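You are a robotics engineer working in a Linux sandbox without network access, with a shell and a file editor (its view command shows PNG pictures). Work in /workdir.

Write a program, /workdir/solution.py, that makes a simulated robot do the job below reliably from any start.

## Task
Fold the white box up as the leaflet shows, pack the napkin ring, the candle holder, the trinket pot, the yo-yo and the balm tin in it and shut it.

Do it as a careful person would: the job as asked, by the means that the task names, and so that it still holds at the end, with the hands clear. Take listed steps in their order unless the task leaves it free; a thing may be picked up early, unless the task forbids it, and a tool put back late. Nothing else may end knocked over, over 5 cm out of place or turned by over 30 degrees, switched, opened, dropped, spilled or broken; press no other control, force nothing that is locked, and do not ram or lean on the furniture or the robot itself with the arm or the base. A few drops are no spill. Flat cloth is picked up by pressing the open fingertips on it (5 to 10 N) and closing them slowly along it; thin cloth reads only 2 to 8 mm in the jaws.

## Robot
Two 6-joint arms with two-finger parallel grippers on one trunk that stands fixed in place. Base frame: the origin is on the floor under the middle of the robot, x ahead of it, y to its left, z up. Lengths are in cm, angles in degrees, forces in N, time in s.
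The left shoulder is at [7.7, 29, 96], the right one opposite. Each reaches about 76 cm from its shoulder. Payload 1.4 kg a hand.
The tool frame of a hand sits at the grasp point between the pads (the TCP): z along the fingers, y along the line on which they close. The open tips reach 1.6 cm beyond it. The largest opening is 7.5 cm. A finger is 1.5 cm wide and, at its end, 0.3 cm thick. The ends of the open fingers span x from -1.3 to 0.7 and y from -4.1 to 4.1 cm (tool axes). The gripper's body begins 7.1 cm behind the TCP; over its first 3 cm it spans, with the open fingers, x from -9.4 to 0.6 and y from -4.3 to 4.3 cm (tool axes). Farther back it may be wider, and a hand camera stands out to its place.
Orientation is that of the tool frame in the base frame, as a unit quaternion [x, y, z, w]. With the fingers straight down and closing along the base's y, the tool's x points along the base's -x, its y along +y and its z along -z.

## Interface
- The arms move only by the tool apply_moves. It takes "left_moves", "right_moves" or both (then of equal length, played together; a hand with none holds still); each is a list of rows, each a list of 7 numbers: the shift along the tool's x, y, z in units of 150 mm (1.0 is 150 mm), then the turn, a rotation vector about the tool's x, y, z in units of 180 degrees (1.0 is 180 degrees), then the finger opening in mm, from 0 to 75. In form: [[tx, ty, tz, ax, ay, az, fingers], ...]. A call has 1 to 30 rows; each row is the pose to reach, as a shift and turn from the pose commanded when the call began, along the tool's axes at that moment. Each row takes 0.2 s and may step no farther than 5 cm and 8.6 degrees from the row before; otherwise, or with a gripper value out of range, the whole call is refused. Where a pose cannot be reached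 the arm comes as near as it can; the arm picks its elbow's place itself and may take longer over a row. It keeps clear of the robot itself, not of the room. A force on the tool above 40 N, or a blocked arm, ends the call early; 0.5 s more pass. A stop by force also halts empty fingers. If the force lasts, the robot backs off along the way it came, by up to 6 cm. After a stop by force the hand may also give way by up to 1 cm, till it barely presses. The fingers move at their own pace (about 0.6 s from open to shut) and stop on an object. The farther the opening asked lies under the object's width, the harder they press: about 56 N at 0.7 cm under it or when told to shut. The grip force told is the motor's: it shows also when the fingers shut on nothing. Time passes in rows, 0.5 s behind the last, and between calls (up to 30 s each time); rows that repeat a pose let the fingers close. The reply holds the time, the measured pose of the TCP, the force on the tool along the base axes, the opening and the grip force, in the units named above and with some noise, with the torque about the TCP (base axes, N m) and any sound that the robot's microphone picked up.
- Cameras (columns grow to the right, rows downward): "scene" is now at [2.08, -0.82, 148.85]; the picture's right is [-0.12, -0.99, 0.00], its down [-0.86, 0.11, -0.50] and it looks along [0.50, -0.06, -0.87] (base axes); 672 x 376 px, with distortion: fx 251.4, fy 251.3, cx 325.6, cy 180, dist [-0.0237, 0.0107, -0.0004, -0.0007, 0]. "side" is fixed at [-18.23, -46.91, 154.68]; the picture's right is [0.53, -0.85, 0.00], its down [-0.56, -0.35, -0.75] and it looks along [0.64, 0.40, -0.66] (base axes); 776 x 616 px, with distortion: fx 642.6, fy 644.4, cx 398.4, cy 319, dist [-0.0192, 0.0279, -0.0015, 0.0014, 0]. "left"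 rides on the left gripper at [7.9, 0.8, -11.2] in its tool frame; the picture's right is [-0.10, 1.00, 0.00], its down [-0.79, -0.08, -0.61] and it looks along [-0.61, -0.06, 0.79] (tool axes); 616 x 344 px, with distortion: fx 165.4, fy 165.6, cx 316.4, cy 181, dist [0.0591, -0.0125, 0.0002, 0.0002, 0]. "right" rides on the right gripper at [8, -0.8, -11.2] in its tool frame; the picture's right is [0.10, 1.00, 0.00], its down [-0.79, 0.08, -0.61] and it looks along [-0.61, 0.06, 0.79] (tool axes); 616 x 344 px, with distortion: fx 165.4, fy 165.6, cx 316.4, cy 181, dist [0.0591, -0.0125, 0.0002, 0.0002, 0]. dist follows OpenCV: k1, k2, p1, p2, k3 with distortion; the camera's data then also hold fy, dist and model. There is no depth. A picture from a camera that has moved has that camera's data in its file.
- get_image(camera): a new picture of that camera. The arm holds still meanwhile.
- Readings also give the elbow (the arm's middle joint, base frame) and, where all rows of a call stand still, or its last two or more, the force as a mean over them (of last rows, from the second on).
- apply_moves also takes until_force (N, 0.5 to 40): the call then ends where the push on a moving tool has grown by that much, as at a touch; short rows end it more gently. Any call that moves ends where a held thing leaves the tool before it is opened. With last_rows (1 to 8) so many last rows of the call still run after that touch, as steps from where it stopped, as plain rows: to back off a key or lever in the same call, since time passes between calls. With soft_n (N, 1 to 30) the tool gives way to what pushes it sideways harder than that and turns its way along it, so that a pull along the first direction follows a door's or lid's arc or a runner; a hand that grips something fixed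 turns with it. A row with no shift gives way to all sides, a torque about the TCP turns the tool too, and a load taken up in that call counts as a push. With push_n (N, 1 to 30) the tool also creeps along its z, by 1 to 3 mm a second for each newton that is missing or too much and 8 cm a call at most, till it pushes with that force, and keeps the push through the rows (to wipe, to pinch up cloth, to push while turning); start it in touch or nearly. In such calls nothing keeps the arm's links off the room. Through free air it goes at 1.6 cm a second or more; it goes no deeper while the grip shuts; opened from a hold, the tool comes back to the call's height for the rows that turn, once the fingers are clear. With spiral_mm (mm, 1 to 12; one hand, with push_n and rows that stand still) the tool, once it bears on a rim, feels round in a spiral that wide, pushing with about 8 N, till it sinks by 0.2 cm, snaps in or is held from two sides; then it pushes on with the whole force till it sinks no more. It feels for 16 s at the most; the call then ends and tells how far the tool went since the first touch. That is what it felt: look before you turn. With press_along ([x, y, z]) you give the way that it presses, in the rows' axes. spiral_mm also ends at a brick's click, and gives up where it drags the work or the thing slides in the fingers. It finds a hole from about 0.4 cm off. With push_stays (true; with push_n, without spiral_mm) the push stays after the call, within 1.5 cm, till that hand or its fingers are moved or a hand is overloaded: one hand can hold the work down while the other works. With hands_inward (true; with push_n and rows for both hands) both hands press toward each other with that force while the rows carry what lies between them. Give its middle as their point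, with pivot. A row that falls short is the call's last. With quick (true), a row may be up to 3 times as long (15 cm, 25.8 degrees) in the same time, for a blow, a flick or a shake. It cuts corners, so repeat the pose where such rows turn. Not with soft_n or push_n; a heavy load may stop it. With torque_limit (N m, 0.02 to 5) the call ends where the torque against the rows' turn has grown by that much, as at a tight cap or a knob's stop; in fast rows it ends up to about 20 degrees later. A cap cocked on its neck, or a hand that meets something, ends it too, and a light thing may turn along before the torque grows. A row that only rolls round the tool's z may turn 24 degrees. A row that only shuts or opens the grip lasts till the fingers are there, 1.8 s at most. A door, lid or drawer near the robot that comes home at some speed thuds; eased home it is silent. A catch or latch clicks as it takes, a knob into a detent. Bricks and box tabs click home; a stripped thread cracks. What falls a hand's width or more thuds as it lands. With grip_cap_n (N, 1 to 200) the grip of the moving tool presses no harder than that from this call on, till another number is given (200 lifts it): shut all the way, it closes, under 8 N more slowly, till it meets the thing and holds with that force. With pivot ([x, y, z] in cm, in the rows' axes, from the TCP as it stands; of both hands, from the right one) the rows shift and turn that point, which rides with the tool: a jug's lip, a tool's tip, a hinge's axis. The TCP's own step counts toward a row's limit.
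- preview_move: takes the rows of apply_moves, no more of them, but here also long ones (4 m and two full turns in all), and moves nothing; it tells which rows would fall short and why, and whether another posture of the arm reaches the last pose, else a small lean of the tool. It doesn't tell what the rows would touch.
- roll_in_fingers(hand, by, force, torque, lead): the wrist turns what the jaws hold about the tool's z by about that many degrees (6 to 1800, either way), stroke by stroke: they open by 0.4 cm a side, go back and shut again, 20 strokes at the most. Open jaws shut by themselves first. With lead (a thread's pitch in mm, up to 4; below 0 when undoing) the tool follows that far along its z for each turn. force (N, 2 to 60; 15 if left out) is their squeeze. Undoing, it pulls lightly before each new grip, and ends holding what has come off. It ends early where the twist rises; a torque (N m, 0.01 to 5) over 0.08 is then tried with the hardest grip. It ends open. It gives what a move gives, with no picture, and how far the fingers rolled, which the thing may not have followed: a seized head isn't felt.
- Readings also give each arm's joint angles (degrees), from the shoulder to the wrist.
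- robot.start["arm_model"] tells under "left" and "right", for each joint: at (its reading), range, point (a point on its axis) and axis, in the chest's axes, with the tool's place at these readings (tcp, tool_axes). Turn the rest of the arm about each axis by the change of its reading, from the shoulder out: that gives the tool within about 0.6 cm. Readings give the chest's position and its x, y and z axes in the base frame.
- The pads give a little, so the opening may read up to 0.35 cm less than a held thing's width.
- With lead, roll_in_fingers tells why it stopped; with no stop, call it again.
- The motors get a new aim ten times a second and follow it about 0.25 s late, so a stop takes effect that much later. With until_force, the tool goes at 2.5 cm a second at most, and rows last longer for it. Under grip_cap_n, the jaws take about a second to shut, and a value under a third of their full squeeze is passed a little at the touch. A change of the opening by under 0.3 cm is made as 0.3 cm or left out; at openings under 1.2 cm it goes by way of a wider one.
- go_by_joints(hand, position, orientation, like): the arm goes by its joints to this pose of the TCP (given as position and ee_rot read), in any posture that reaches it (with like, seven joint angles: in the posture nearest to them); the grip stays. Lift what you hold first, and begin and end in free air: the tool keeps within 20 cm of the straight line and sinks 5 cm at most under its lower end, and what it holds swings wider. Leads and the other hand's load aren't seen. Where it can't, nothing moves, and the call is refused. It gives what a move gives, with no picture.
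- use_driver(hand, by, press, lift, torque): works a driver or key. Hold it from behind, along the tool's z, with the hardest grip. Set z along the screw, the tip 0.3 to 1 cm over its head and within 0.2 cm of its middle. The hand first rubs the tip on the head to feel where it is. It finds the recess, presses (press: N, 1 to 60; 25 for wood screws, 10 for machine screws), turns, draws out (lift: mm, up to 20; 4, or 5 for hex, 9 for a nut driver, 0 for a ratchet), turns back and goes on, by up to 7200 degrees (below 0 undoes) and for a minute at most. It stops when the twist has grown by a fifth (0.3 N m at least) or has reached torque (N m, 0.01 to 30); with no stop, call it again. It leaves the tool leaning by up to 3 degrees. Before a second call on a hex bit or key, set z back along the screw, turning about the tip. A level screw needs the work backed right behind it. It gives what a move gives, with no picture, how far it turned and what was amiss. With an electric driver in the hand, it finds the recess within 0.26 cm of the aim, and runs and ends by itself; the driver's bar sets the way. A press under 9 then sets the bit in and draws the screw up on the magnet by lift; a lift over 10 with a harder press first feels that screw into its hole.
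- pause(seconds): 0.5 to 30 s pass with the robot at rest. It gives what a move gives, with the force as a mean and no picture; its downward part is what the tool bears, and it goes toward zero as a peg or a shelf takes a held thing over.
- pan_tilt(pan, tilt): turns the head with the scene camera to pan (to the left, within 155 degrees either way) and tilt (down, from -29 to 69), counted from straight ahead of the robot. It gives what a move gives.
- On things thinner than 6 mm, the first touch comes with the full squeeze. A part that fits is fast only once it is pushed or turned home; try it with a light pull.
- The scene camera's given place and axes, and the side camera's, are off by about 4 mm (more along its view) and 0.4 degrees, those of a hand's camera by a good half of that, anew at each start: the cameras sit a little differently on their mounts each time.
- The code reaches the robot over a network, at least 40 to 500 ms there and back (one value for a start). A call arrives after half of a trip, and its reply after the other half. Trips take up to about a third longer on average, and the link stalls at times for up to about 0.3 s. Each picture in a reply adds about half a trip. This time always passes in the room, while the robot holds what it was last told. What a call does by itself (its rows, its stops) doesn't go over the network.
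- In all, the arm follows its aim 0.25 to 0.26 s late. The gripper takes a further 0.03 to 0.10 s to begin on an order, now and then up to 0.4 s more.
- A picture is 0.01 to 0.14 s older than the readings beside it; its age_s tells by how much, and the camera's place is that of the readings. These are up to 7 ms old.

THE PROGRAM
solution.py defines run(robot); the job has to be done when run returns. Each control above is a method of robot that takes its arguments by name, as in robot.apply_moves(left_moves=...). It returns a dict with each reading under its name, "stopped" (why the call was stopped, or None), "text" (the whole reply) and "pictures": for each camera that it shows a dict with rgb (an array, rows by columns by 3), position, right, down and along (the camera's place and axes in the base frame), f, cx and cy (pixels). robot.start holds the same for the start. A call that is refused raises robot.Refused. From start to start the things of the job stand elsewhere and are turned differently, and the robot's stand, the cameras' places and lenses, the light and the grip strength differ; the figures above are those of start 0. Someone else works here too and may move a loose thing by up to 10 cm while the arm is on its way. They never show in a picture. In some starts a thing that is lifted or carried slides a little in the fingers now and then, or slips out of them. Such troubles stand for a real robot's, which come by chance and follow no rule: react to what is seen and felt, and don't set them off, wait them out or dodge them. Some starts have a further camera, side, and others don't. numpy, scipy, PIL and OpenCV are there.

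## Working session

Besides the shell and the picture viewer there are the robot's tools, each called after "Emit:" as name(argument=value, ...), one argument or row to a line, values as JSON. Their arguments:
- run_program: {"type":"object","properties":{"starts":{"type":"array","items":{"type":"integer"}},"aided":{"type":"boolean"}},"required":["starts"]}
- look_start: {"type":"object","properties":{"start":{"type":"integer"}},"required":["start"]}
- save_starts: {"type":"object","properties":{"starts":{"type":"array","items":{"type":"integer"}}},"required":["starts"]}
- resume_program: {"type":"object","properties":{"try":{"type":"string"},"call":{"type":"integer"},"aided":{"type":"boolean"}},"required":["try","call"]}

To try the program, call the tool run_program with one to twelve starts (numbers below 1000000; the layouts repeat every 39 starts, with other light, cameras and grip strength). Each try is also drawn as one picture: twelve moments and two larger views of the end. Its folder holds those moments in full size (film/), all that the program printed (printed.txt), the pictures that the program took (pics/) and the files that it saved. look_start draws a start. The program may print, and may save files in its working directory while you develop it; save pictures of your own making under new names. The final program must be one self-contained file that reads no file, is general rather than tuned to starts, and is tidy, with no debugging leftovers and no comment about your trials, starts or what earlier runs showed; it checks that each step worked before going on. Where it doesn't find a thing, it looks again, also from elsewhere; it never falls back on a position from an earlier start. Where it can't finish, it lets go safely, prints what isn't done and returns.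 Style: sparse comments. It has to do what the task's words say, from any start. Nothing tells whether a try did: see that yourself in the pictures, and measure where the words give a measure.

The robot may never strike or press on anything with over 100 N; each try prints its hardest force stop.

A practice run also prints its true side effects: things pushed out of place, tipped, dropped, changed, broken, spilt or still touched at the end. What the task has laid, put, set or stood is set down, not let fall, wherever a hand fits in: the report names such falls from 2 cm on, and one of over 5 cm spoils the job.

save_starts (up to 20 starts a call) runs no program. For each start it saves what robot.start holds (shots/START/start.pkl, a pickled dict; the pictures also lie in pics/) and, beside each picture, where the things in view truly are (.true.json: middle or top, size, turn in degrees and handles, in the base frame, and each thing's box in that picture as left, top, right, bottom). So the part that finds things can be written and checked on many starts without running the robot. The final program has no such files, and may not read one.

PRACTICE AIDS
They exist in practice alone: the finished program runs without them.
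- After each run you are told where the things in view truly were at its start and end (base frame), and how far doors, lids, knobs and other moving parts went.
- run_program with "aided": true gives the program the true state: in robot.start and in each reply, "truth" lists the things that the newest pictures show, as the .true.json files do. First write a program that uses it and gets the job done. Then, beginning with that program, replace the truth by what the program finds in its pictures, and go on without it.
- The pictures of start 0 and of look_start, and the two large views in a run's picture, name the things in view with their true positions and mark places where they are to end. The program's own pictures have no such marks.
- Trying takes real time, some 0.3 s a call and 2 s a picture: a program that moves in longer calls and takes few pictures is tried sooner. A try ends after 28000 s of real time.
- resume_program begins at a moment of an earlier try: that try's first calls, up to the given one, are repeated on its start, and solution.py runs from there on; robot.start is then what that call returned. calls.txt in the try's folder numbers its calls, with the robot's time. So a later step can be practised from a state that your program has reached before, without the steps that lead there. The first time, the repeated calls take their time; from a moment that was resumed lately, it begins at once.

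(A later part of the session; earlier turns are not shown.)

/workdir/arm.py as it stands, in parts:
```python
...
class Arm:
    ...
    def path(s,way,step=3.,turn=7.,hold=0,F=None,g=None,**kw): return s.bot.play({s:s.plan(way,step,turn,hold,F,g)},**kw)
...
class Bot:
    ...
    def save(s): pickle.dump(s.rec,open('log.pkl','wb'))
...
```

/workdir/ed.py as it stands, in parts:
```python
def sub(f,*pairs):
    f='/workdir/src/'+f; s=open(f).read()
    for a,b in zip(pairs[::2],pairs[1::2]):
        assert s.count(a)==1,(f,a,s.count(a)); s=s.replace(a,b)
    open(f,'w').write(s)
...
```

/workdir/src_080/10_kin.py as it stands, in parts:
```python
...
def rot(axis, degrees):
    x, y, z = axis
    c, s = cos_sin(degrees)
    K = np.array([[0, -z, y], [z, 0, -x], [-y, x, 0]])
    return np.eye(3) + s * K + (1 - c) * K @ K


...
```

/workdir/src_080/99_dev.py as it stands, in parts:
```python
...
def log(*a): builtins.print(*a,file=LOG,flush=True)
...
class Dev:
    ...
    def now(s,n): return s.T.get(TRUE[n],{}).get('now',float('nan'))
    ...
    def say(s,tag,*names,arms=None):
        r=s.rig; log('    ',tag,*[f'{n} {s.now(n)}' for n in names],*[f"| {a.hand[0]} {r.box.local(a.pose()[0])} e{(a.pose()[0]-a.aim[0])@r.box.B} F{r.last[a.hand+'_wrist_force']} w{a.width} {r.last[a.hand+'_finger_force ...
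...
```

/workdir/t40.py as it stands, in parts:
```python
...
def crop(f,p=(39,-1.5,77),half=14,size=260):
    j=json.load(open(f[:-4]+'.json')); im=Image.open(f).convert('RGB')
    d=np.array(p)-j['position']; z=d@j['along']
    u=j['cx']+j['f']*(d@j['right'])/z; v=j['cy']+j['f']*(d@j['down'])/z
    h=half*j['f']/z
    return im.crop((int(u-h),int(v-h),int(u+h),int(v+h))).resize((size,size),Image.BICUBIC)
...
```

View /workdir/m.png

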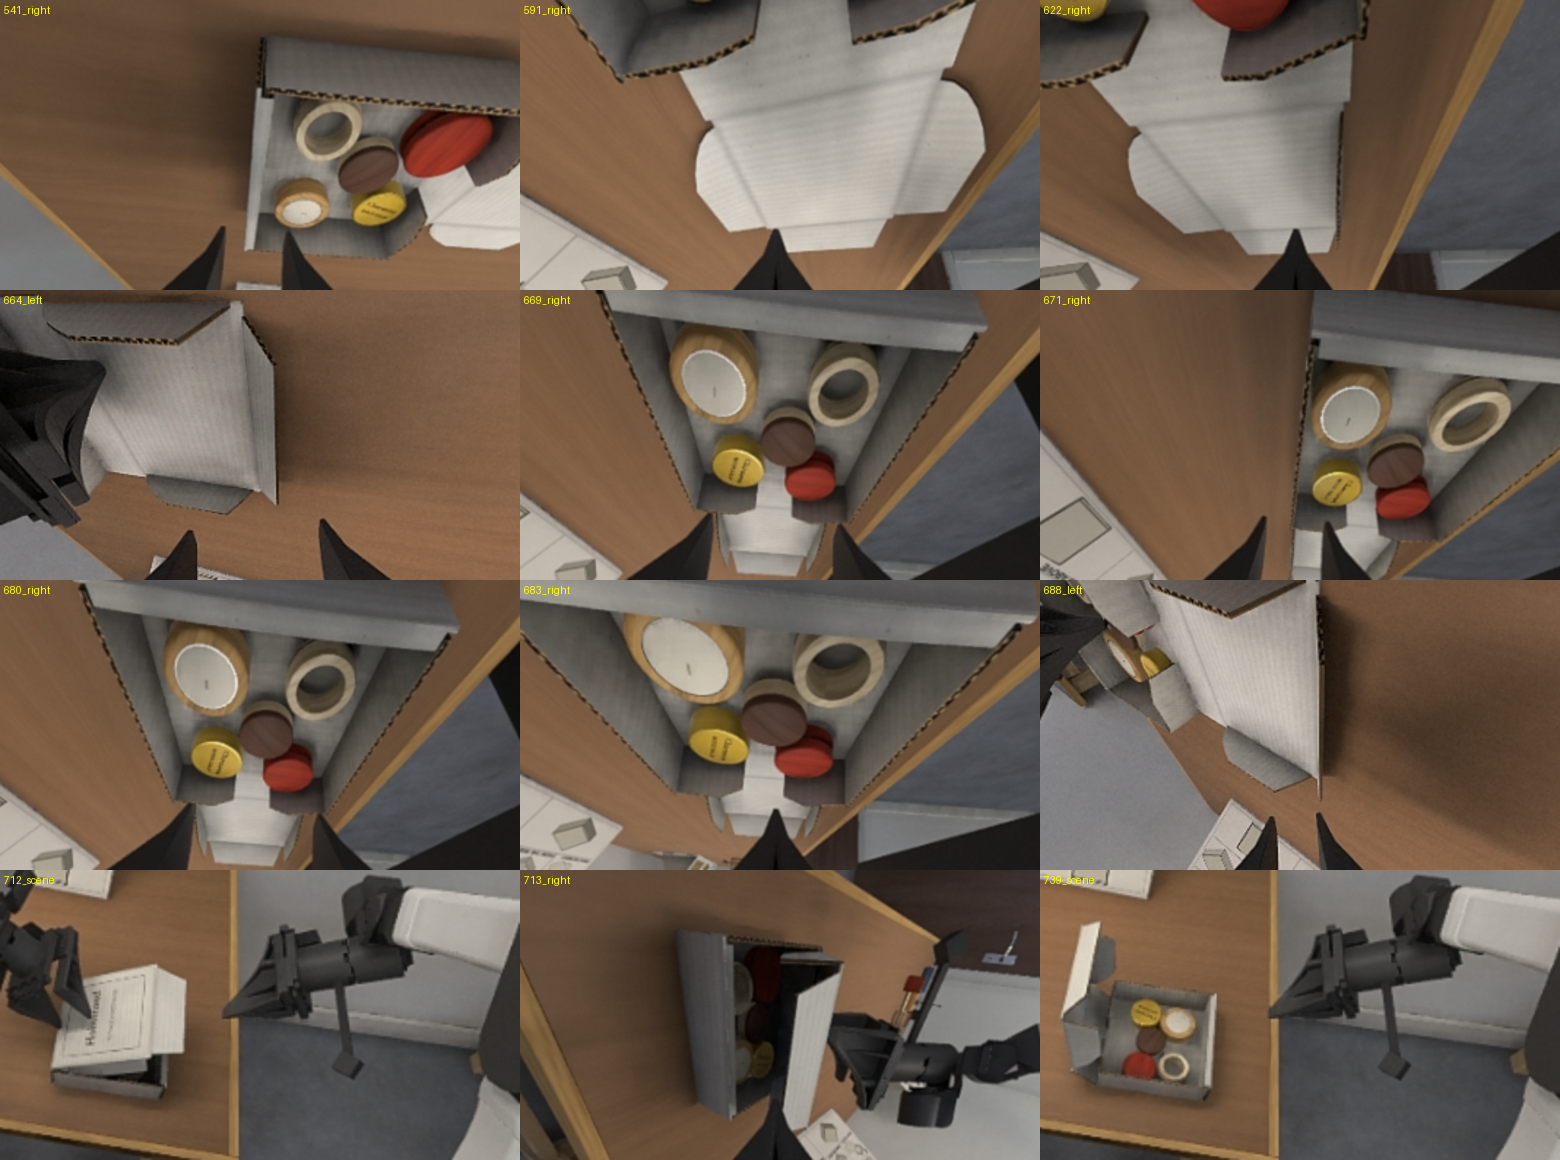

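```bash
cd /workdir && python3 - <<'E'
from PIL import Image, ImageDraw
d='runs/082_start303/pics/'
L=[('712_scene',(300,150,420,250)),('713_right',(200,0,380,150)),('739_scene',(295,130,415,230)),('740_right',(200,0,380,150)),('743_right',(180,0,450,225)),('762_scene',(300,150,420,250))]
out=Image.new('RGB',(1560,866))
for i,(f,c) in enumerate(L):
    im=Image.open(d+f+'.png').convert('RGB').crop(c).resize((520,433),Image.LANCZOS)
    im=im.point(lambda v:int(255*(v/255)**.7))
    ImageDraw.Draw(im).text((4,4),f,fill='yellow'); out.paste(im,(520*(i%3),433*(i//3)))
out.save('m.png')
E
sed -n '655,725p' runs/082_start303/calls.txt | tr '\n' ';' | cut -c1-2500; cat src/99_dev.py
```

```text
655 1066.3 s apply_moves;656 1070.2 s apply_moves;657 1073.0 s apply_moves;658 1075.7 s apply_moves;659 1077.8 s apply_moves;660 1078.7 s apply_moves;661 1080.0 s apply_moves;662 1084.4 s apply_moves;663 1086.1 s apply_moves;664 1088.6 s apply_moves;665 1091.9 s apply_moves;666 1093.8 s apply_moves;667 1095.7 s apply_moves;668 1097.2 s apply_moves;669 1099.3 s apply_moves;670 1099.4 s get_image;671 1099.7 s get_image;672 1102.1 s apply_moves;673 1104.1 s apply_moves;674 1106.4 s apply_moves;675 1108.3 s apply_moves;676 1110.2 s apply_moves;677 1113.1 s apply_moves;678 1115.4 s apply_moves;679 1117.2 s apply_moves;680 1118.9 s apply_moves;681 1121.4 s apply_moves;682 1122.6 s apply_moves;683 1124.8 s apply_moves;684 1126.5 s apply_moves;685 1128.2 s apply_moves;686 1129.7 s apply_moves;687 1131.2 s apply_moves;688 1132.8 s apply_moves;689 1133.7 s apply_moves;690 1135.9 s apply_moves;691 1137.0 s apply_moves;692 1138.8 s apply_moves;693 1139.9 s apply_moves;694 1142.8 s apply_moves;695 1145.3 s apply_moves;696 1148.8 s apply_moves;697 1149.0 s get_image;698 1149.2 s get_image;699 1156.5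 s apply_moves;700 1160.3 s apply_moves;701 1160.4 s get_image;702 1162.0 s apply_moves;703 1163.3 s apply_moves;704 1164.6 s apply_moves;705 1166.8 s apply_moves;706 1170.5 s apply_moves;707 1173.4 s apply_moves;708 1176.1 s apply_moves;709 1178.2 s apply_moves;710 1179.1 s apply_moves;711 1180.4 s apply_moves;712 1184.8 s apply_moves;713 1186.5 s apply_moves;714 1189.0 s apply_moves;715 1192.3 s apply_moves;716 1194.2 s apply_moves;717 1196.0 s apply_moves;718 1197.5 s apply_moves;719 1199.5 s apply_moves;720 1199.8 s get_image;721 1200.0 s get_image;722 1202.4 s apply_moves;723 1204.5 s apply_moves;724 1206.8 s apply_moves;725 1208.7 s apply_moves;
import pickle, builtins, time, traceback
np.set_printoptions(precision=2,suppress=True,linewidth=200)
LOG=open('log.txt','w'); DRYRUN='DRY' in globals()
def log(*a): builtins.print(*a,file=LOG,flush=True)
TRUE={'front':'front wall','rim':'wall top','inner':'inner wall','back':'back wall','lid':'lid','flap':'lid flap','side L':'left side','side R':'right side','front ear L':'left front ear','front ear R':'right front ear','back ear L':'left back ear','back ear R':'right back ear','wing L':'left lid wing','wing R':'right lid wing'}
class Dev:
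    def __init__(s): s.T={}; s.shots=[]; s.tag=''; s.touch=(); s.n=0; s.rig=None; s.fresh=set()
    def note(s,r):
        for t in r.get('truth') or []: s.T[t['name'].replace('white box ','')]=t; s.fresh.add(t['name'].replace('white box ',''))
    def keep(s,pic,view,parts): s.shots.append(dict(n=s.n,tag=s.tag,p=view.p,R=view.R,slack=view.slack,told=view.told,box=(s.rig.box.c.copy(),s.rig.box.yaw,dict(s.rig.box.a)),arms=[(a.hand,a.read(),a.error.copy(),a.width) for a in s.rig.arms],T=dict(s.T)))
    def step(s,tag,*touch):
        if tag.startswith(globals().get('STOP','zz')): log('== STOP',s.rig.last['time_s']); raise RuntimeError('stop')
        s.tag=tag; s.touch=touch; log('==',tag,f"#{s.n} t={s.rig.last['time_s']:.0f} real={time.time()-s.t0:.0f}")
    def failed(s):
        s.fails=getattr(s,'fails',0)+1
        if s.fails>globals().get('MAXFAIL',6): raise RuntimeError('too many failures')
    def now(s,n): return s.T.get(TRUE[n],{}).get('now',float('nan'))
    def looked(s,cams,share,count,moved,names):
        b=s.rig.box; t=s.T.get('white box')
        log('  ',f'#{s.n} look',*[c[0] for c in cams],f'{share:.2f}/{count} moved {moved:.2f}',b.c[:2],f'{b.yaw:.1f}',*(['err',b.c[:2]-t['centre'][:2],f"{b.yaw-t['yaw']:.1f}"] if t else []),*[f'| {n} {b.a[n]:.0f} ({s.now(n)})' for n in names])
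    def thing(s,name,foot,score,tag):
        b=s.rig.box; t=s.T.get(name); w=s.T.get('white box')
        log('  ',f'#{s.n}',tag,name,foot,f'{score:.2f}',*(['err',foot[:2]-t['centre'][:2],'in box',(np.array(t['centre'])-w['centre'])@rot(Z,w['yaw']),'tilt',t['tilt']] if t and w else []))
    def say(s,tag,*names,arms=None):
        r=s.rig; log('    ',tag,*[f'{n} {s.now(n)}' for n in names],*[f"| {a.hand[0]} {r.box.local(a.pose()[0])} e{(a.pose()[0]-a.aim[0])@r.box.B} F{r.last[a.hand+'_wrist_force']} w{a.width} {r.last[a.hand+'_finger_force']}" for a in (arms or r.arms)],r.last.get('heard') or '')
DEV=Dev(); DEV.t0=time.time()
_init=Rig.__init__
def _init2(s,robot): DEV.rig=s; _init(s,robot)
Rig.__init__=_init2
class Tape:
    def __init__(s,robot):
        s.r=robot; s.Refused=robot.Refused; s.tape=[]; s.old=[]
        if RESUME: s.old=pickle.load(open(f'/workdir/runs/{RESUME[0]}/tape.pkl','rb'))[:RESUME[1]+1]
        s.start=s.old[0][2] if s.old else robot.start; s.tape.append(('start',{},s.start)); DEV.note(s.start)
    def __getattr__(s,name):
        def call(**kw):
            n=len(s.tape)
            if n<len(s.old):
                assert s.old[n][0]==name,(n,name,s.old[n][0]); r=s.old[n][2]
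                for k,v in kw.items():
                    if k.endswith('moves') and (np.shape(v)!=np.shape(s.old[n][1].get(k)) or abs(np.array(v)-s.old[n][1][k]).max()>.004): log('REPLAY DIFFERS',n)
            else: r=getattr(s.r,name)(**kw)
            s.tape.append((name,kw,r)); DEV.n=n; DEV.note(r); return r
        return call
_run=run
def run(robot):
    t=Tape(robot)
    try: _run(t)
    except Exception: log(traceback.format_exc()); print('CRASH')
    log('END real',round(time.time()-DEV.t0),'cpu',round(time.process_time()))
    if not DRYRUN: pickle.dump(t.tape,open('tape.pkl','wb')); pickle.dump(DEV.shots,open('shots.pkl','wb'))
```

View /workdir/m.png

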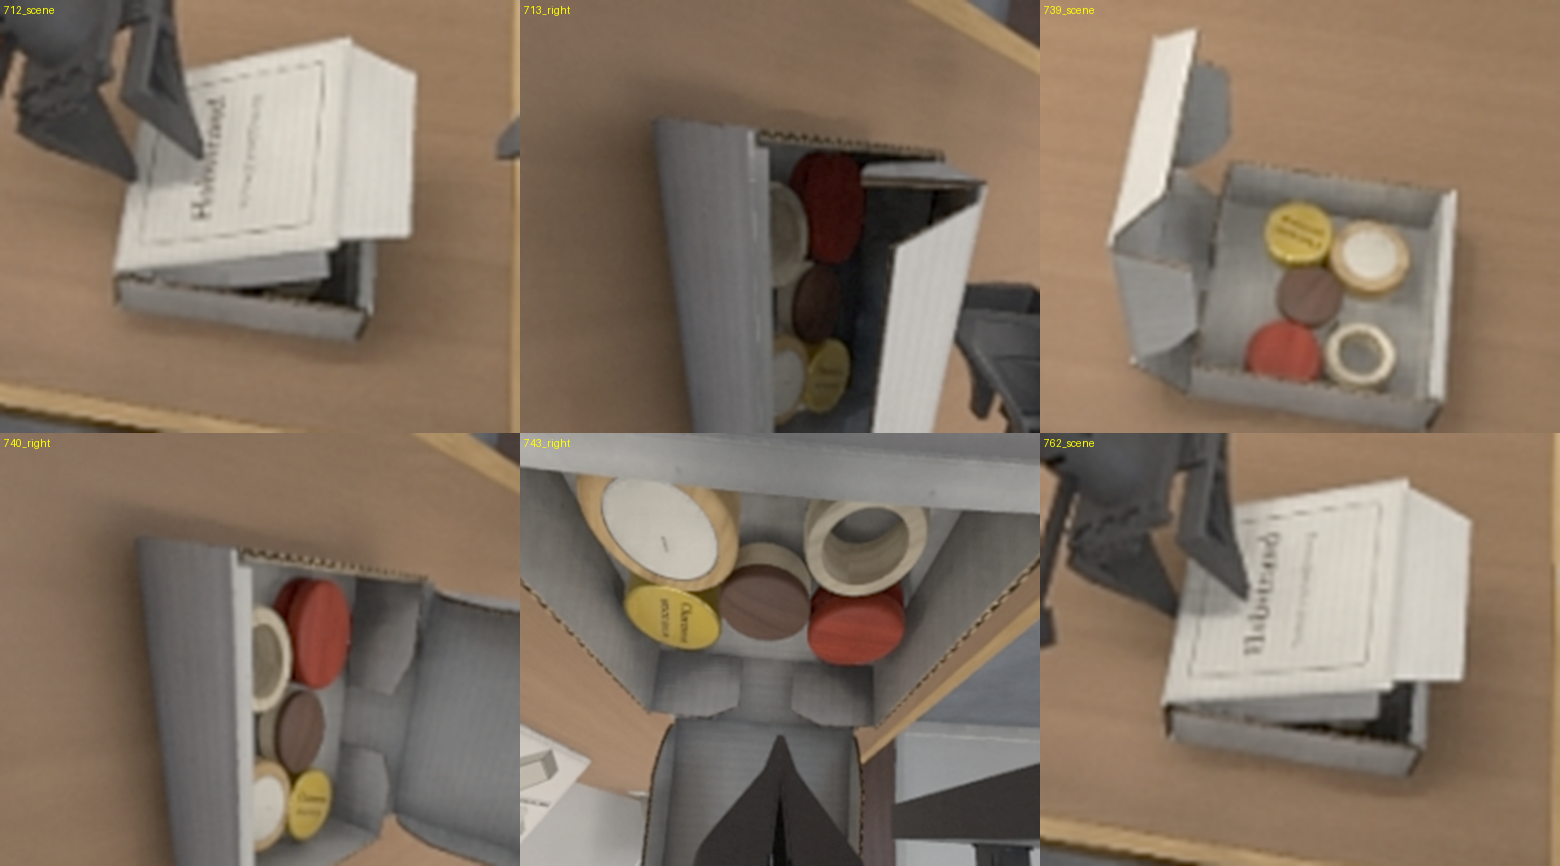

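```bash
cd /workdir && cat > x41.py <<'E'
MAXFAIL=4
E
python3 - <<'E'
import sys; sys.path.insert(0,'/workdir')
from ed import *
sub('99_dev.py',"def say(s,tag,*names,arms=None):\n        r=s.rig;","def say(s,tag,*names,arms=None):\n        r=s.rig\n        if s.tag in('raise','over') and 'yo-yo' in s.T: w=s.T['white box']; log('       things',*[((np.array(s.T[n]['centre'])-w['centre'])@rot(Z,w['yaw']))[:2] for n in('yo-yo','balm tin')],'ears',s.now('back ear L'),s.now('back ear R'),'wings',s.now('wing L'),s.now('wing R'),'box',w['centre'],w['yaw'],w.get('tilt'))\n        pass;")
E
./build.sh x41.py; for d in runs/080_* runs/078_*; do echo $d; awk '/^== raise/{p=1} /^== tuck/{p=0} p' $d/log.txt | grep -E "up |^     \(" | sed -E 's/\| r .*//; s/F\[.*//' | cut -c1-110; done | head -64; cat src/20_box.py | head -70
```

```text
runs/080_start1170
     up back 90.5 lid 9.3 | l [0.   7.14 9.57] e[ 0.   -0.15  0.13] 
     (85, 25, 60, 6.6) back 90.5 lid 12.2 | l [-0.07  8.49  6.89] e[-0.07 -0.05 -0.08] 
     (90, 42, 56, 6.6) back 90.5 lid 36.8 | l [-0.08  6.8   6.27] e[-0.08  0.12  0.03] 
     (90, 55, 47, 6) back 90.5 lid 52.7 | l [-0.06  6.21  5.95] e[-0.06  0.08 -0.04] 
runs/080_start1173
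     up back 90.5 lid 14.2 | l [-0.09  7.25  9.4 ] e[-0.09 -0.04 -0.04] 
     (85, 25, 60, 6.6) back 90.5 lid 15.7 | l [-0.12  8.62  6.9 ] e[-0.12  0.07 -0.07] 
     (90, 42, 56, 6.6) back 90.5 lid 43.7 | l [-0.    6.69  6.15] e[-0.    0.01 -0.08] 
     (90, 55, 47, 6) back 90.5 lid 55.5 | l [0.09 6.09 6.01] e[ 0.09 -0.04  0.01] 
runs/080_start1175
     up back 90.4 lid 12.1 | l [-0.24  7.14  9.44] e[-0.24 -0.15  0.  ] 
     (85, 25, 60, 6.6) back 90.5 lid 15.0 | l [-0.25  8.49  6.97] e[-0.25 -0.05 -0.  ] 
     (90, 42, 56, 6.6) back 90.5 lid 41.6 | l [-0.21  6.7   6.22] e[-0.21  0.01 -0.02] 
     (90, 55, 47, 6) back 90.5 lid 56.6 | l [-0.04  6.1   5.86] e[-0.04 -0.03 -0.13] 
runs/080_start1176
     up back 90.5 lid 10.0 | l [-0.2   7.14  9.28] e[-0.2  -0.15 -0.16] 
     (85, 25, 60, 6.6) back 90.5 lid 13.3 | l [-0.19  8.49  6.89] e[-0.19 -0.05 -0.09] 
     (90, 42, 56, 6.6) back 90.5 lid 41.0 | l [-0.2   6.55  6.18] e[-0.2  -0.14 -0.06] 
     (90, 55, 47, 6) back 90.5 lid 54.1 | l [-0.16  6.04  5.87] e[-0.16 -0.09 -0.12] 
runs/080_start1178
     up back 90.5 lid 11.4 | l [-0.17  7.16  9.45] e[-0.17 -0.12  0.01] 
     (85, 25, 60, 6.6) back 90.5 lid 12.9 | l [-0.14  8.56  6.85] e[-0.14  0.01 -0.12] 
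     (90, 42, 56, 6.6) back 90.5 lid 38.9 | l [0.01 6.71 6.18] e[ 0.01  0.03 -0.06] 
     (90, 55, 47, 6) back 90.5 lid 55.0 | l [0.11 6.13 5.85] e[ 0.11  0.01 -0.14] 
runs/080_start1179
     up back 90.5 lid 10.0 | l [-0.24  7.22  9.44] e[-0.24 -0.07  0.  ] 
     (85, 25, 60, 6.6) back 90.5 lid 14.1 | l [-0.31  8.52  6.85] e[-0.31 -0.02 -0.12] 
     (90, 42, 56, 6.6) back 90.5 lid 40.8 | l [-0.32  6.68  6.12] e[-0.32 -0.   -0.11] 
     (90, 55, 47, 6) back 90.5 lid 53.7 | l [-0.06  6.07  5.96] e[-0.06 -0.06 -0.04] 
runs/080_start1180
     up back 90.5 lid 11.6 | l [-0.15  7.2   9.49] e[-0.15 -0.09  0.06] 
     (85, 25, 60, 6.6) back 90.5 lid 14.4 | l [-0.19  8.54  6.98] e[-0.19 -0.01  0.01] 
     (90, 42, 56, 6.6) back 90.5 lid 42.2 | l [-0.04  6.65  6.2 ] e[-0.04 -0.03 -0.03] 
     (90, 55, 47, 6) back 90.5 lid 55.7 | l [0.03 6.   6.01] e[ 0.03 -0.13  0.02] 
runs/080_start1181
     up back 90.5 lid 10.7 | l [-0.16  7.18  9.55] e[-0.16 -0.11  0.11] 
     (85, 25, 60, 6.6) back 90.5 lid 12.8 | l [-0.13  8.49  6.96] e[-0.13 -0.05 -0.01] 
     (90, 42, 56, 6.6) back 90.5 lid 37.1 | l [0.09 6.68 6.34] e[0.09 0.   0.1 ] 
     (90, 55, 47, 6) back 90.5 lid 52.6 | l [0.1  6.11 6.01] e[ 0.1  -0.02  0.02] 
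runs/080_start1183
     up back 90.5 lid 12.4 | l [-0.03  7.12  9.55] e[-0.03 -0.17  0.11] 
     (85, 25, 60, 6.6) back 90.5 lid 13.7 | l [-0.12  8.47  7.01] e[-0.12 -0.07  0.04] 
     (90, 42, 56, 6.6) back 90.5 lid 38.3 | l [0.05 6.71 6.45] e[0.05 0.03 0.22] 
     (90, 55, 47, 6) back 90.5 lid 54.3 | l [0.01 6.   6.14] e[ 0.01 -0.13  0.14] 
runs/080_start1184
     up back 90.4 lid 13.4 | l [-0.19  7.15  9.36] e[-0.19 -0.14 -0.08] 
     (85, 25, 60, 6.6) back 90.5 lid 15.3 | l [-0.22  8.53  6.96] e[-0.22 -0.01 -0.01] 
     (90, 42, 56, 6.6) back 90.5 lid 41.7 | l [-0.03  6.68  6.22] e[-0.03 -0.01 -0.02] 
     (90, 55, 47, 6) back 90.5 lid 56.1 | l [-0.03  6.11  5.94] e[-0.03 -0.02 -0.05] 
runs/080_start1186
     up back 90.5 lid 12.6 | l [-0.17  7.14  9.55] e[-0.17 -0.15  0.11] 
     (85, 25, 60, 6.6) back 90.5 lid 14.8 | l [-0.18  8.47  7.01] e[-0.18 -0.07  0.04] 
     (90, 42, 56, 6.6) back 90.5 lid 40.4 | l [-0.05  6.63  6.21] e[-0.05 -0.05 -0.03] 
     (90, 55, 47, 6) back 90.5 lid 53.7 | l [0.   5.96 6.06] e[ 0.   -0.17  0.07] 
runs/080_start1187
     up back 90.5 lid 10.2 | l [-0.12  7.24  9.43] e[-0.12 -0.05 -0.01] 
     (85, 25, 60, 6.6) back 90.5 lid 13.9 | l [-0.17  8.47  6.99] e[-0.17 -0.08  0.02] 
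     (90, 42, 56, 6.6) back 90.5 lid 39.5 | l [-0.13  6.65  6.26] e[-0.13 -0.03  0.03] 
     (90, 55, 47, 6) back 90.5 lid 53.5 | l [0.06 6.02 6.  ] e[ 0.06 -0.11  0.  ] 
runs/078_start1048
     up back 90.5 lid 10.7 | l [-0.09  7.22  9.59] e[-0.09 -0.07  0.15] 
     (85, 25, 60, 6.6) back 90.5 lid 16.0 | l [-0.14  8.57  7.07] e[-0.14  0.03  0.1 ] 
     (90, 42, 56, 6.6) back 90.5 lid 42.5 | l [-0.04  6.7   6.21] e[-0.04  0.02 -0.03] 
# ---------------------------------------------------------------- the box

CARD = .3


def build_panels():
    """name: parent, a point on the crease, the crease's axis, outline in the flat blank."""
    def both(half):
        return half + [(-x, y) for x, y in half[::-1]]

    panels = {
        'floor': (None, (0, 0), X, both([(7.65, -7.9), (7.65, 7.9)])),
        'front': ('floor', (0, -7.9), -X, both([(7.75, -13.02), (7.75, -7.9)])),
        'rim': ('front', (0, -13.02), -X, both([(7.4, -13.69), (7.4, -13.02)])),
        'inner': ('rim', (0, -13.69), -X, both([(2.4, -18.75), (2.6, -19.03), (5.75, -19.03), (5.95, -18.75),
                                                (7.15, -18.75), (7.4, -13.69)])),
        'back': ('floor', (0, 7.9), X, both([(7.65, 7.9), (7.65, 13.02)])),
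        'lid': ('back', (0, 13.02), X, both([(7.2, 13.02), (7.2, 27.8)])),
        'flap': ('lid', (0, 27.8), X, both([(6.85, 27.8), (5.6, 32.05)]))}
    for s, n in ((-1, 'L'), (1, 'R')):
        for name, parent, at, axis, outline in (
                ('side', 'floor', (s * 7.65, 0), -s * Y, [(7.65, -7.57), (12.77, -7.57), (12.77, 7.57), (7.65, 7.57)]),
                ('front ear', 'side ' + n, (0, -7.57), -X,
                 [(7.95, -13.65), (11.6, -13.65), (12.6, -11.7), (12.6, -7.57), (7.95, -7.57)]),
                ('back ear', 'side ' + n, (0, 7.57), X, [(7.95, 7.57), (12.6, 7.57), (12.6, 11.5), (11.6, 13.45), (7.95, 13.45)]),
                ('wing', 'lid', (s * 7.2, 0), -s * Y,
                 [(7.2, 13.7), (8.3, 14.1), (9.6, 15.1), (10.7, 16.6), (11.5, 18.2), (11.5, 25.5), (7.2, 27.2)])):
            panels[f'{name} {n}'] = parent, at, axis, [(s * x, y) for x, y in outline][::s]
    return panels


PANELS = build_panels()
NAMES = list(PANELS)


class Box:
    def __init__(self):
        self.c, self.yaw, self.a = np.array([0, 0, TABLE]), 0., dict.fromkeys(PANELS, 0.)

    @property
    def B(self):
        return rot(Z, self.yaw)

    def at(self, x, y, z=0.):
        return self.c + self.B @ [x, y, z]

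    def pose(self, x, y, z, R):
        return self.at(x, y, z), self.B @ R

    def local(self, p):
        return (p - self.c) @ self.B

    def put(self, x, y, yaw):
        box = copy.copy(self)
        box.c, box.yaw = np.array([x, y, TABLE]), yaw
        return box

    def corners(self):
        return np.array([t + R @ [*p, 0] for name, (R, t) in self.frames().items() if name for p in PANELS[name][3]])

    def frames(self, **angles):
        frames = {None: (self.B, self.c + Z * CARD / 2)}
        for name, (parent, at, axis, _) in PANELS.items():
            R, t = frames[parent]
            A, p = rot(axis, angles.get(name, self.a[name])), np.array([*at, 0.])
            frames[name] = R @ A, t + R @ (p - A @ p)
        return frames

    def on(self, name, x, y, z=0., **angles):
        """Where a point of the flat blank is once the creases are at these angles."""
```

Emit:
run_program(
  starts=[303,1200,1239],
  aided=true,
)

```text
start 303: the program ran to its end; ended at 1305 s after 779 calls; force stops 1, the hardest at 40 N; side effects: gift box flap is still touched; picture: runs/083_start303/film.png
truly, at the start (base frame, cm): white box middle [41.0, 31.3, 74.1], turned -14.0 degrees; napkin ring middle [34.5, 0.0, 75.0], turned 175.0 degrees; white box inside top [41.1, 31.5, 74.3], turned -14.0 degrees; candle holder middle [55.1, 3.8, 75.0], turned 3.0 degrees; trinket pot middle [45.8, 2.7, 75.1], turned -93.0 degrees; yo-yo middle [61.5, -9.4, 75.1], turned 109.0 degrees; balm tin middle [32.7, -11.5, 74.9], turned 7.0 degrees; white box wall top middle [37.8, 18.3, 74.1], turned to -0.0 degrees (shut 90.0, open 0.0); white box front wall middle [38.5, 21.1, 74.1], turned to -0.0 degrees (shut 90.0, open 0.0); white box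 left front ear middle [28.6, 23.6, 74.1], turned to -0.0 degrees (shut 90.0, open 0.0); white box inner wall middle [37.1, 15.6, 74.1], turned to -0.0 degrees (shut 90.0, open 0.0); white box left side middle [31.1, 33.8, 74.1], turned to -0.0 degrees (shut 90.0, open 0.0); white box right front ear middle [48.4, 18.6, 74.1], turned to -0.0 degrees (shut 90.0, open 0.0); white box right side middle [51.0, 28.8, 74.1], turned to -0.0 degrees (shut 90.0, open 0.0); white box back wall middle [43.6, 41.5, 74.1], turned to -0.0 degrees (shut 90.0, open 0.0); white box left back ear middle [33.7, 43.9, 74.1], turned to 0.0 degrees (shut 90.0, open 0.0)
truly, at the end (base frame, cm): white box middle [39.1, -2.8, 74.1], turned -2.0 degrees; napkin ring middle [35.3, -5.9, 75.3], turned -145.0 degrees; white box inside top [39.1, -2.7, 74.3], turned -2.0 degrees; candle holder middle [43.0, -5.7, 75.3], turned 47.0 degrees; trinket pot middle [39.5, -1.4, 75.4], turned -43.0 degrees; yo-yo middle [34.3, -0.9, 75.4], turned 176.0 degrees; balm tin middle [44.3, -0.6, 75.2], turned 44.0 degrees; white box lid flap middle [39.0, -9.3, 84.5], turned to 65.6 degrees (shut 90.0, open 0.0); white box wall top middle [38.9, -10.4, 79.3], turned to 86.0 degrees (shut 90.0, open 0.0); white box lid middle [39.2, -1.1, 82.5], turned to 68.9 degrees (shut 90.0, open 0.0); white box inner wall middle [38.9, -10.1, 76.8], turned to 93.1 degrees (shut 90.0, open 0.0); white box front wall middle [38.9, -10.8, 76.7], turned to 89.4 degrees (shut 90.0, open 0.0); white box right lid wing middle [46.1, -2.4, 81.0], turned to 97.1 degrees (shut 90.0, open 0.0); white box left lid wing middle [32.2, -2.0, 81.0], turned to 96.2 degrees (shut 90.0, open 0.0); white box right front ear middle [43.7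, -10.5, 76.7], turned to 89.6 degrees (shut 90.0, open 0.0); white box left front ear middle [34.2, -10.3, 76.8], turned to 89.6 degrees (shut 90.0, open 0.0)
truly, parts that move: white box wall top turns from 90 (shut) to 0 (open) degrees: -0 at the start, -0.5 to 92 on the way, 86 at the end; white box front wall turns from 90 (shut) to 0 (open) degrees: -0 at the start, -0.2 to 90.5 on the way, 89.4 at the end; white box left front ear turns from 90 (shut) to 0 (open) degrees: -0 at the start, -70.3 to 163.3 on the way, 89.6 at the end; white box inner wall turns from 90 (shut) to 0 (open) degrees: -0 at the start, -0 to 126.5 on the way, 93.1 at the end; white box left side turns from 90 (shut) to 0 (open) degrees: -0 at the start, -0 to 158.8 on the way, 89 at the end; white box right front ear turns from 90 (shut) to 0 (open) degrees: -0 at the start, -74.2 to 165.7 on the way, 89.6 at the end; white box right side turns from 90 (shut) to 0 (open) degrees: -0 at the start, -0 to 160 on the way, 89.3 at the end; white box back wall turns from 90 (shut) to 0 (open) degrees: -0 at the start, -1 to 90.5 on the way, 90.5 at the end
CRASH

start 1200: the program ran to its end; ended at 782 s after 446 calls; force stops 4, the hardest at 40 N; side effects: gift box is still touched; picture: runs/083_start1200/film.png
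truly, at the start (base frame, cm): white box middle [41.0, 31.3, 74.1], turned -14.0 degrees; napkin ring middle [34.5, 0.0, 75.0], turned 175.0 degrees; white box inside top [41.1, 31.5, 74.3], turned -14.0 degrees; candle holder middle [55.1, 3.8, 75.0], turned 3.0 degrees; trinket pot middle [45.8, 2.7, 75.1], turned -93.0 degrees; yo-yo middle [61.5, -9.4, 75.1], turned 109.0 degrees; balm tin middle [32.7, -11.5, 74.9], turned 7.0 degrees; white box left front ear middle [28.6, 23.6, 74.1], turned to -0.0 degrees (shut 90.0, open 0.0); white box inner wall middle [37.1, 15.6, 74.1], turned to -0.0 degrees (shut 90.0, open 0.0); white box wall top middle [37.8, 18.3, 74.1], turned to -0.0 degrees (shut 90.0, open 0.0); white box front wall middle [38.5, 21.1, 74.1], turned to -0.0 degrees (shut 90.0, open 0.0); white box left side middle [31.1, 33.8, 74.1], turned to -0.0 degrees (shut 90.0, open 0.0); white box right front ear middle [48.4, 18.6, 74.1], turned to -0.0 degrees (shut 90.0, open 0.0); white box right side middle [51.0, 28.8, 74.1], turned to -0.0 degrees (shut 90.0, open 0.0); white box left back ear middle [33.7, 43.9, 74.1], turned to 0.0 degrees (shut 90.0, open 0.0); white box back wall middle [43.6, 41.5, 74.1], turned to -0.0 degrees (shut 90.0, open 0.0)
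truly, at the end (base frame, cm): white box middle [39.3, 21.1, 74.1], turned -1.0 degrees; napkin ring middle [40.2, -5.6, 75.0], turned 165.0 degrees; white box inside top [39.3, 21.2, 74.3], turned -1.0 degrees; candle holder middle [52.5, -12.1, 75.0], turned -9.0 degrees; trinket pot middle [49.5, -3.7, 75.1], turned -102.0 degrees; yo-yo middle [61.5, -9.4, 75.1], turned 109.0 degrees; balm tin middle [32.7, -11.5, 74.9], turned 7.0 degrees; white box right back ear middle [44.3, 28.6, 76.8], turned to 89.2 degrees (shut 90.0, open 0.0); white box left back ear middle [34.7, 28.8, 76.6], turned to 87.7 degrees (shut 90.0, open 0.0); white box back wall middle [39.5, 31.6, 74.2], turned to 0.3 degrees (shut 90.0, open 0.0); white box right side middle [47.1, 21.0, 76.7], turned to 87.9 degrees (shut 90.0, open 0.0); white box left side middle [31.8, 21.2, 76.7], turned to 92.0 degrees (shut 90.0, open 0.0); white box left front ear middle [34.5, 14.0, 76.6], turned to 98.7 degrees (shut 90.0, open 0.0); white box front wall middle [39.2, 10.6, 74.2], turned to 0.1 degrees (shut 90.0, open 0.0); white box wall top middle [39.1, 7.7, 74.2], turned to -0.2 degrees (shut 90.0, open 0.0); white box inner wall middle [39.1, 5.2, 75.5], turned to 31.1 degrees (shut 90.0, open 0.0)
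truly, parts that move: white box left front ear turns from 90 (shut) to 0 (open) degrees: -0 at the start, -77 to 169.1 on the way, 98.7 at the end; white box inner wall turns from 90 (shut) to 0 (open) degrees: -0 at the start, -0 to 68 on the way, 31.1 at the end; white box wall top turns from 90 (shut) to 0 (open) degrees: -0 at the start, -0.6 to 1.8 on the way, -0.2 at the end; white box front wall turns from 90 (shut) to 0 (open) degrees: -0 at the start, -0.3 to 0.9 on the way, 0.1 at the end; white box left side turns from 90 (shut) to 0 (open) degrees: -0 at the start, -0 to 160.6 on the way, 92 at the end; white box right front ear turns from 90 (shut) to 0 (open) degrees: -0 at the start, -71.9 to 0.1 on the way, -34.6 at the end; white box right side turns from 90 (shut) to 0 (open) degrees: -0 at the start, -0 to 159.2 on the way, 87.9 at the end; white box left back ear turns from 90 (shut) to 0 (open) degrees: 0 at the start, -77 to 164.3 on the way, 87.7 at the end
CRASH

start 1239: the program ran to its end; ended at 1117 s after 711 calls; force stops 0; side effects: none; picture: runs/083_start1239/film.png
truly, at the start (base frame, cm): white box middle [41.0, 31.3, 74.1], turned -14.0 degrees; napkin ring middle [34.5, 0.0, 75.0], turned 175.0 degrees; white box inside top [41.1, 31.5, 74.3], turned -14.0 degrees; candle holder middle [55.1, 3.8, 75.0], turned 3.0 degrees; trinket pot middle [45.8, 2.7, 75.1], turned -93.0 degrees; yo-yo middle [61.5, -9.4, 75.1], turned 109.0 degrees; balm tin middle [32.7, -11.5, 74.9], turned 7.0 degrees; white box left front ear middle [28.6, 23.6, 74.1], turned to -0.0 degrees (shut 90.0, open 0.0); white box left side middle [31.1, 33.8, 74.1], turned to -0.0 degrees (shut 90.0, open 0.0); white box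 front wall middle [38.5, 21.1, 74.1], turned to -0.0 degrees (shut 90.0, open 0.0); white box wall top middle [37.8, 18.3, 74.1], turned to -0.0 degrees (shut 90.0, open 0.0); white box inner wall middle [37.1, 15.6, 74.1], turned to -0.0 degrees (shut 90.0, open 0.0); white box left back ear middle [33.7, 43.9, 74.1], turned to 0.0 degrees (shut 90.0, open 0.0); white box right front ear middle [48.4, 18.6, 74.1], turned to -0.0 degrees (shut 90.0, open 0.0); white box back wall middle [43.6, 41.5, 74.1], turned to -0.0 degrees (shut 90.0, open 0.0); white box right side middle [51.0, 28.8, 74.1], turned to -0.0 degrees (shut 90.0, open 0.0)
truly, at the end (base frame, cm): white box middle [39.2, -2.2, 74.1], turned -1.0 degrees; napkin ring middle [35.1, -5.4, 75.3], turned -143.0 degrees; white box inside top [39.2, -2.0, 74.3], turned -1.0 degrees; candle holder middle [43.0, -5.1, 75.3], turned 50.0 degrees; trinket pot middle [38.9, -1.0, 75.4], turned -42.0 degrees; yo-yo middle [36.1, 2.8, 75.4], turned 173.0 degrees; balm tin middle [43.1, 2.6, 75.2], turned 43.0 degrees; white box wall top middle [39.2, -9.8, 79.2], turned to 90.8 degrees (shut 90.0, open 0.0); white box left front ear middle [34.4, -9.7, 76.7], turned to 89.6 degrees (shut 90.0, open 0.0); white box front wall middle [39.1, -10.1, 76.7], turned to 89.5 degrees (shut 90.0, open 0.0); white box inner wall middle [39.2, -9.4, 76.7], turned to 89.3 degrees (shut 90.0, open 0.0); white box lid flap middle [39.2, -9.0, 77.2], turned to 86.6 degrees (shut 90.0, open 0.0)
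truly, parts that move: white box left front ear turns from 90 (shut) to 0 (open) degrees: -0 at the start, -69.5 to 163.5 on the way, 89.6 at the end; white box left side turns from 90 (shut) to 0 (open) degrees: -0 at the start, -0 to 158.8 on the way, 89.3 at the end; white box front wall turns from 90 (shut) to 0 (open) degrees: -0 at the start, -0.2 to 90.5 on the way, 89.5 at the end; white box wall top turns from 90 (shut) to 0 (open) degrees: -0 at the start, -0.5 to 91.2 on the way, 90.8 at the end; white box inner wall turns from 90 (shut) to 0 (open) degrees: -0 at the start, -0 to 126 on the way, 89.3 at the end; white box left back ear turns from 90 (shut) to 0 (open) degrees: 0 at the start, -69.5 to 164.2 on the way, 89.5 at the end; white box right front ear turns from 90 (shut) to 0 (open) degrees: -0 at the start, -70.5 to 165.8 on the way, 89.6 at the end; white box back wall turns from 90 (shut) to 0 (open) degrees: -0 at the start, -0.2 to 90.5 on the way, 87.5 at the end
The box is folded, packed and shut.
```

```bash
cd /workdir; awk '/^== push off|^== lift/{p=1} p' runs/083_start303/log.txt | sed -E 's/ w[0-9.]+ [-0-9.]+//g' | cut -c1-200 | head -48; echo; awk '/^== raise/{p=1} /^== tuck/{p=0} p' runs/083_start1239/log.txt | grep things | cut -c1-150
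```

```text
== lift #683 t=1114 real=1317
   #685 look l 0.72/83 moved 0.49 [38.63 -1.08] 0.1 err [-0.37  0.22] 0.1 | flap 46 (46.4)
     pinched flap 44.6 | l [-0.01 29.41  1.92] e[-0.01 -0.07  0.06] F[0.3, 2.3, 1.1] 
     lifted back -0.0 lid 0.0 flap 34.6 | l [ 0.36 15.65 19.68] e[ 0.36 -0.38 -0.07] F[-2.8, 4.2, -4.0] 
== raise #692 t=1132 real=1349
       things [-3.31  5.26] [3.88 4.43] ears 84.9 87.2 wings 95.7 97.3 box [39.1, -1.8, 74.1] 1.0 0
     up back 45.7 lid 70.5 | l [-0.38  7.83  9.55] e[-0.38  0.54  0.11] F[-4.1, 20.9, 7.3] | r [-0.37  0.99  2.43] e[-0.13 -0.48 -0.54] F[-1.6, -7.4, 21.7] 
== over #697 t=1146 real=1370
       things [-3.9  3.3] [4.1 3.8] ears 111.0 108.0 wings 95.5 97.3 box [39.1, -1.6, 74.1] 0.0 0
     (85, 25, 60, 6.6) back 59.5 lid 62.7 | l [-0.29  8.48  6.99] e[-0.29 -0.06  0.02] F[3.1, 4.5, -0.2] | r [ 0.23 -8.36  3.98] e[ 0.23 -0.06 -0.22] F[1.8, -2.7, -0.2] 
       things [-5.   1.6] [5.1 2.2] ears 88.7 88.8 wings 95.5 97.3 box [39.2, -1.6, 74.1] 0.0 0
     (90, 42, 56, 6.6) back 78.6 lid 57.2 | l [0.01 6.34 6.52] e[ 0.01 -0.34  0.29] F[-2.7, 2.2, 2.0] | r [ 0.21 -8.38  3.95] e[ 0.21 -0.08 -0.25] F[2.3, -2.1, 0.0] 
       things [-5.   1.6] [5.1 2.2] ears 89.2 89.3 wings 95.5 97.3 box [39.2, -1.6, 74.1] 0.0 0
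     (90, 55, 47, 6) back 85.3 lid 60.5 | l [0.08 5.82 6.11] e[ 0.08 -0.31  0.11] F[2.6, 0.1, -2.1] | r [ 0.19 -8.37  3.95] e[ 0.19 -0.07 -0.25] F[0.5, -1.2, -0.7] 
   lid 190.3 87 (88.1) 62 (60.3) 41 (41.4)
   lid 190.3 87 (88.1) 62 (60.3) 41 (41.4)
== tuck #709 t=1168 real=1405
     e31 f41 back 89.6 lid 61.8 flap 41.4 | l [-0.13  5.98  5.89] e[-0.13 -0.02 -0.17] F[-4.7, 0.7, 1.8] | r [ 0.07 -6.3  13.9 ] e[0.07 0.09 0.09] F[0.5, 0.0, 1.8] 
     e31 f75 back 89.0 lid 62.8 flap 57.9 | l [-0.18  5.77  6.  ] e[-0.18 -0.23 -0.05] F[2.6, 1.7, 2.0] | r [-0.07 -5.63 12.62] e[-0.07  0.18  0.14] F[1.7, -2.6, 3.0] 
     e31 f95 back 88.2 lid 63.8 flap 80.9 | l [-0.18  5.75  6.  ] e[-0.18 -0.25 -0.06] F[-4.0, 4.5, 1.5] | r [-0.14 -5.04 12.01] e[-0.14  0.1   0.08] F[-0.4, -3.2, 3.7] 
     e31 f112 back 85.8 lid 67.0 flap 95.4 | l [-0.23  5.87  5.95] e[-0.23 -0.13 -0.11] F[2.3, 6.4, 3.3] | r [-0.18 -4.42 11.74] e[-0.18  0.03  0.07] F[-0.6, -6.2, 4.0] 
     e22 f110 back 85.7 lid 72.5 flap 98.1 | l [-0.2   5.64  5.79] e[-0.2  -0.23 -0.05] F[-5.5, 6.1, 1.9] | r [-0.05 -5.05  9.63] e[-0.05  0.13  0.09] F[0.5, -3.7, 2.9] 
     e17 f107 back 89.0 lid 71.0 flap 109.1 | l [-0.19  5.22  5.82] e[-0.19 -0.56  0.17] F[-3.4, 4.5, -1.2] | r [-0.17 -5.28  8.47] e[-0.17  0.25  0.15] F[-2.8, -3.3, 3.4] 
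     e14 f104 back 89.4 lid 73.9 flap 112.6 | l [-0.1   5.02  5.69] e[-0.1 -0.7  0.2] F[-5.7, 3.8, 0.2] | r [-0.2  -5.52  7.59] e[-0.2   0.21  0.02] F[-0.4, -1.1, 4.0] 
     e12 f102 back 89.9 lid 75.2 flap 112.2 | l [-0.17  4.92  5.59] e[-0.17 -0.76  0.22] F[-5.1, 4.9, 0.8] | r [-0.22 -5.59  7.18] e[-0.22  0.26  0.1 ] F[-2.1, -2.3, 3.1] 
     let go back 89.3 lid 75.9 flap 96.2 | l [-0.01  5.24  5.47] e[-0.01 -0.45  0.1 ] F[-4.6, 1.4, 3.5] | r [ 0.19 -7.64  8.09] e[0.19 0.04 0.35] F[4.6, 0.5, -2.8] 
     down back 90.5 lid 75.0 flap 97.7 | l [-0.15  5.08  5.66] e[-0.15 -0.53  0.7 ] F[-3.2, 6.2, 13.0] | r [  0.18 -11.05  11.41] e[ 0.18 -0.05  0.41] F[2.0, 0.1, -2.3] 
== press #721 t=1194 real=1444
     z8.8 back 90.5 lid 75.0 flap 97.7 | r [-0.04 -5.29  8.92] e[-0.04  0.01  0.12] F[-0.1, 0.0, 2.5] 
     z8 back 90.5 lid 75.2 flap 97.7 | r [-0.28 -5.22  8.47] e[-0.28  0.08  0.47] F[-2.4, -2.6, 7.3] 
     z7.2 back 90.5 lid 75.3 flap 97.7 | r [-0.18 -4.57  8.13] e[-0.18  0.73  0.93] F[-0.3, -1.1, 10.7] 
     pressed back 90.5 lid 75.1 flap 97.7 | l [-0.17  5.03  5.66] e[-0.17 -0.58  0.7 ] F[-0.6, 4.1, 14.7] | r [ 0.19 -5.27 12.05] e[0.19 0.03 0.05] F[0.1, -0.2, -2.4] 
  FAILED Failed('something is under the lid')
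   lid 201 45 (46.6) 46 (42.1) 56 (64.8)
   lid 248 52 (46.6) 35 (42.1) 67 (64.8)
== steady right -0.6000000000000063 1.4999999999999956 #737 t=1226 real=1483
  poor look ('right',) 0.89 107 [0.01 0.06 0.07]
   #740 look s r 0.88/318 moved 0.28 [39.23 -1.9 ] -0.3 err [0.03 0.3 ] 0.7
     holds | r [-1.05  1.31  2.38] e[-0.45 -0.19 -0.59] F[-3.5, -3.9, 17.4] 
== raise #743 t=1234 real=1490
       things [-4.93  1.71] [5.06 2.29] ears 88.3 88.0 wings 95.5 97.2 box [39.2, -2.2, 74.1] -1.0 0
     up back 73.1 lid 45.4 | l [-0.15  6.87  9.7 ] e[-0.15 -0.42  0.26] F[-1.8, 0.7, -1.0] | r [-0.97  1.52  2.43] e[-0.37  0.02 -0.53] F[-1.1, -2.0, 14.9] 
== over #748 t=1248 real=1507
       things [-4.93  1.71] [5.16 2.29] ears 88.2 88.3 wings 95.5 97.2 box [39.2, -2.1, 74.1] -1.0 0
     (85, 25, 60, 6.6) back 71.9 lid 49.4 | l [-0.1   8.33  6.89] e[-0.1  -0.21 -0.08] F[1.6, 0.8, -3.2] | r [-0.17 -8.16  4.18] e[-0.17  0.14 -0.02] F[0.4, -1.2, -1.4] 
       things [-5.03  1.71] [5.06 2.29] ears 89.0 89.0 wings 95.5 97.2 box [39.3, -2.1, 74.1] -1.0 0
     (90, 42, 56, 6.6) back 82.1 lid 57.0 | l [0.1  6.35 6.18] e[ 0.1  -0.34 -0.06] F[-3.4, 1.4, 1.7] | r [-0.17 -8.15  4.18] e[-0.17  0.15 -0.02] F[1.5, -0.9, -1.0] 
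       things [-5.03  1.71] [5.06 2.29] ears 89.5 89.5 wings 95.5 97.2 box [39.3, -2.1, 74.1] -1.0 0

       things [-3.01  4.95] [3.88 4.73] ears 86.9 88.5 wings 93.6 92.4 box [38.9, -1.0, 74.1] 1.0 0
       things [-3.01  4.95] [3.88 4.73] ears 90.1 90.1 wings 93.6 92.4 box [38.9, -1.2, 74.1] 1.0 0
       things [-3.1  5. ] [3.8 4.8] ears 90.1 90.1 wings 93.6 92.4 box [39.0, -1.3, 74.1] 0.0 0
       things [-3.1  5. ] [3.8 4.8] ears 90.1 90.1 wings 93.6 92.4 box [39.0, -1.3, 74.1] 0.0 0
```

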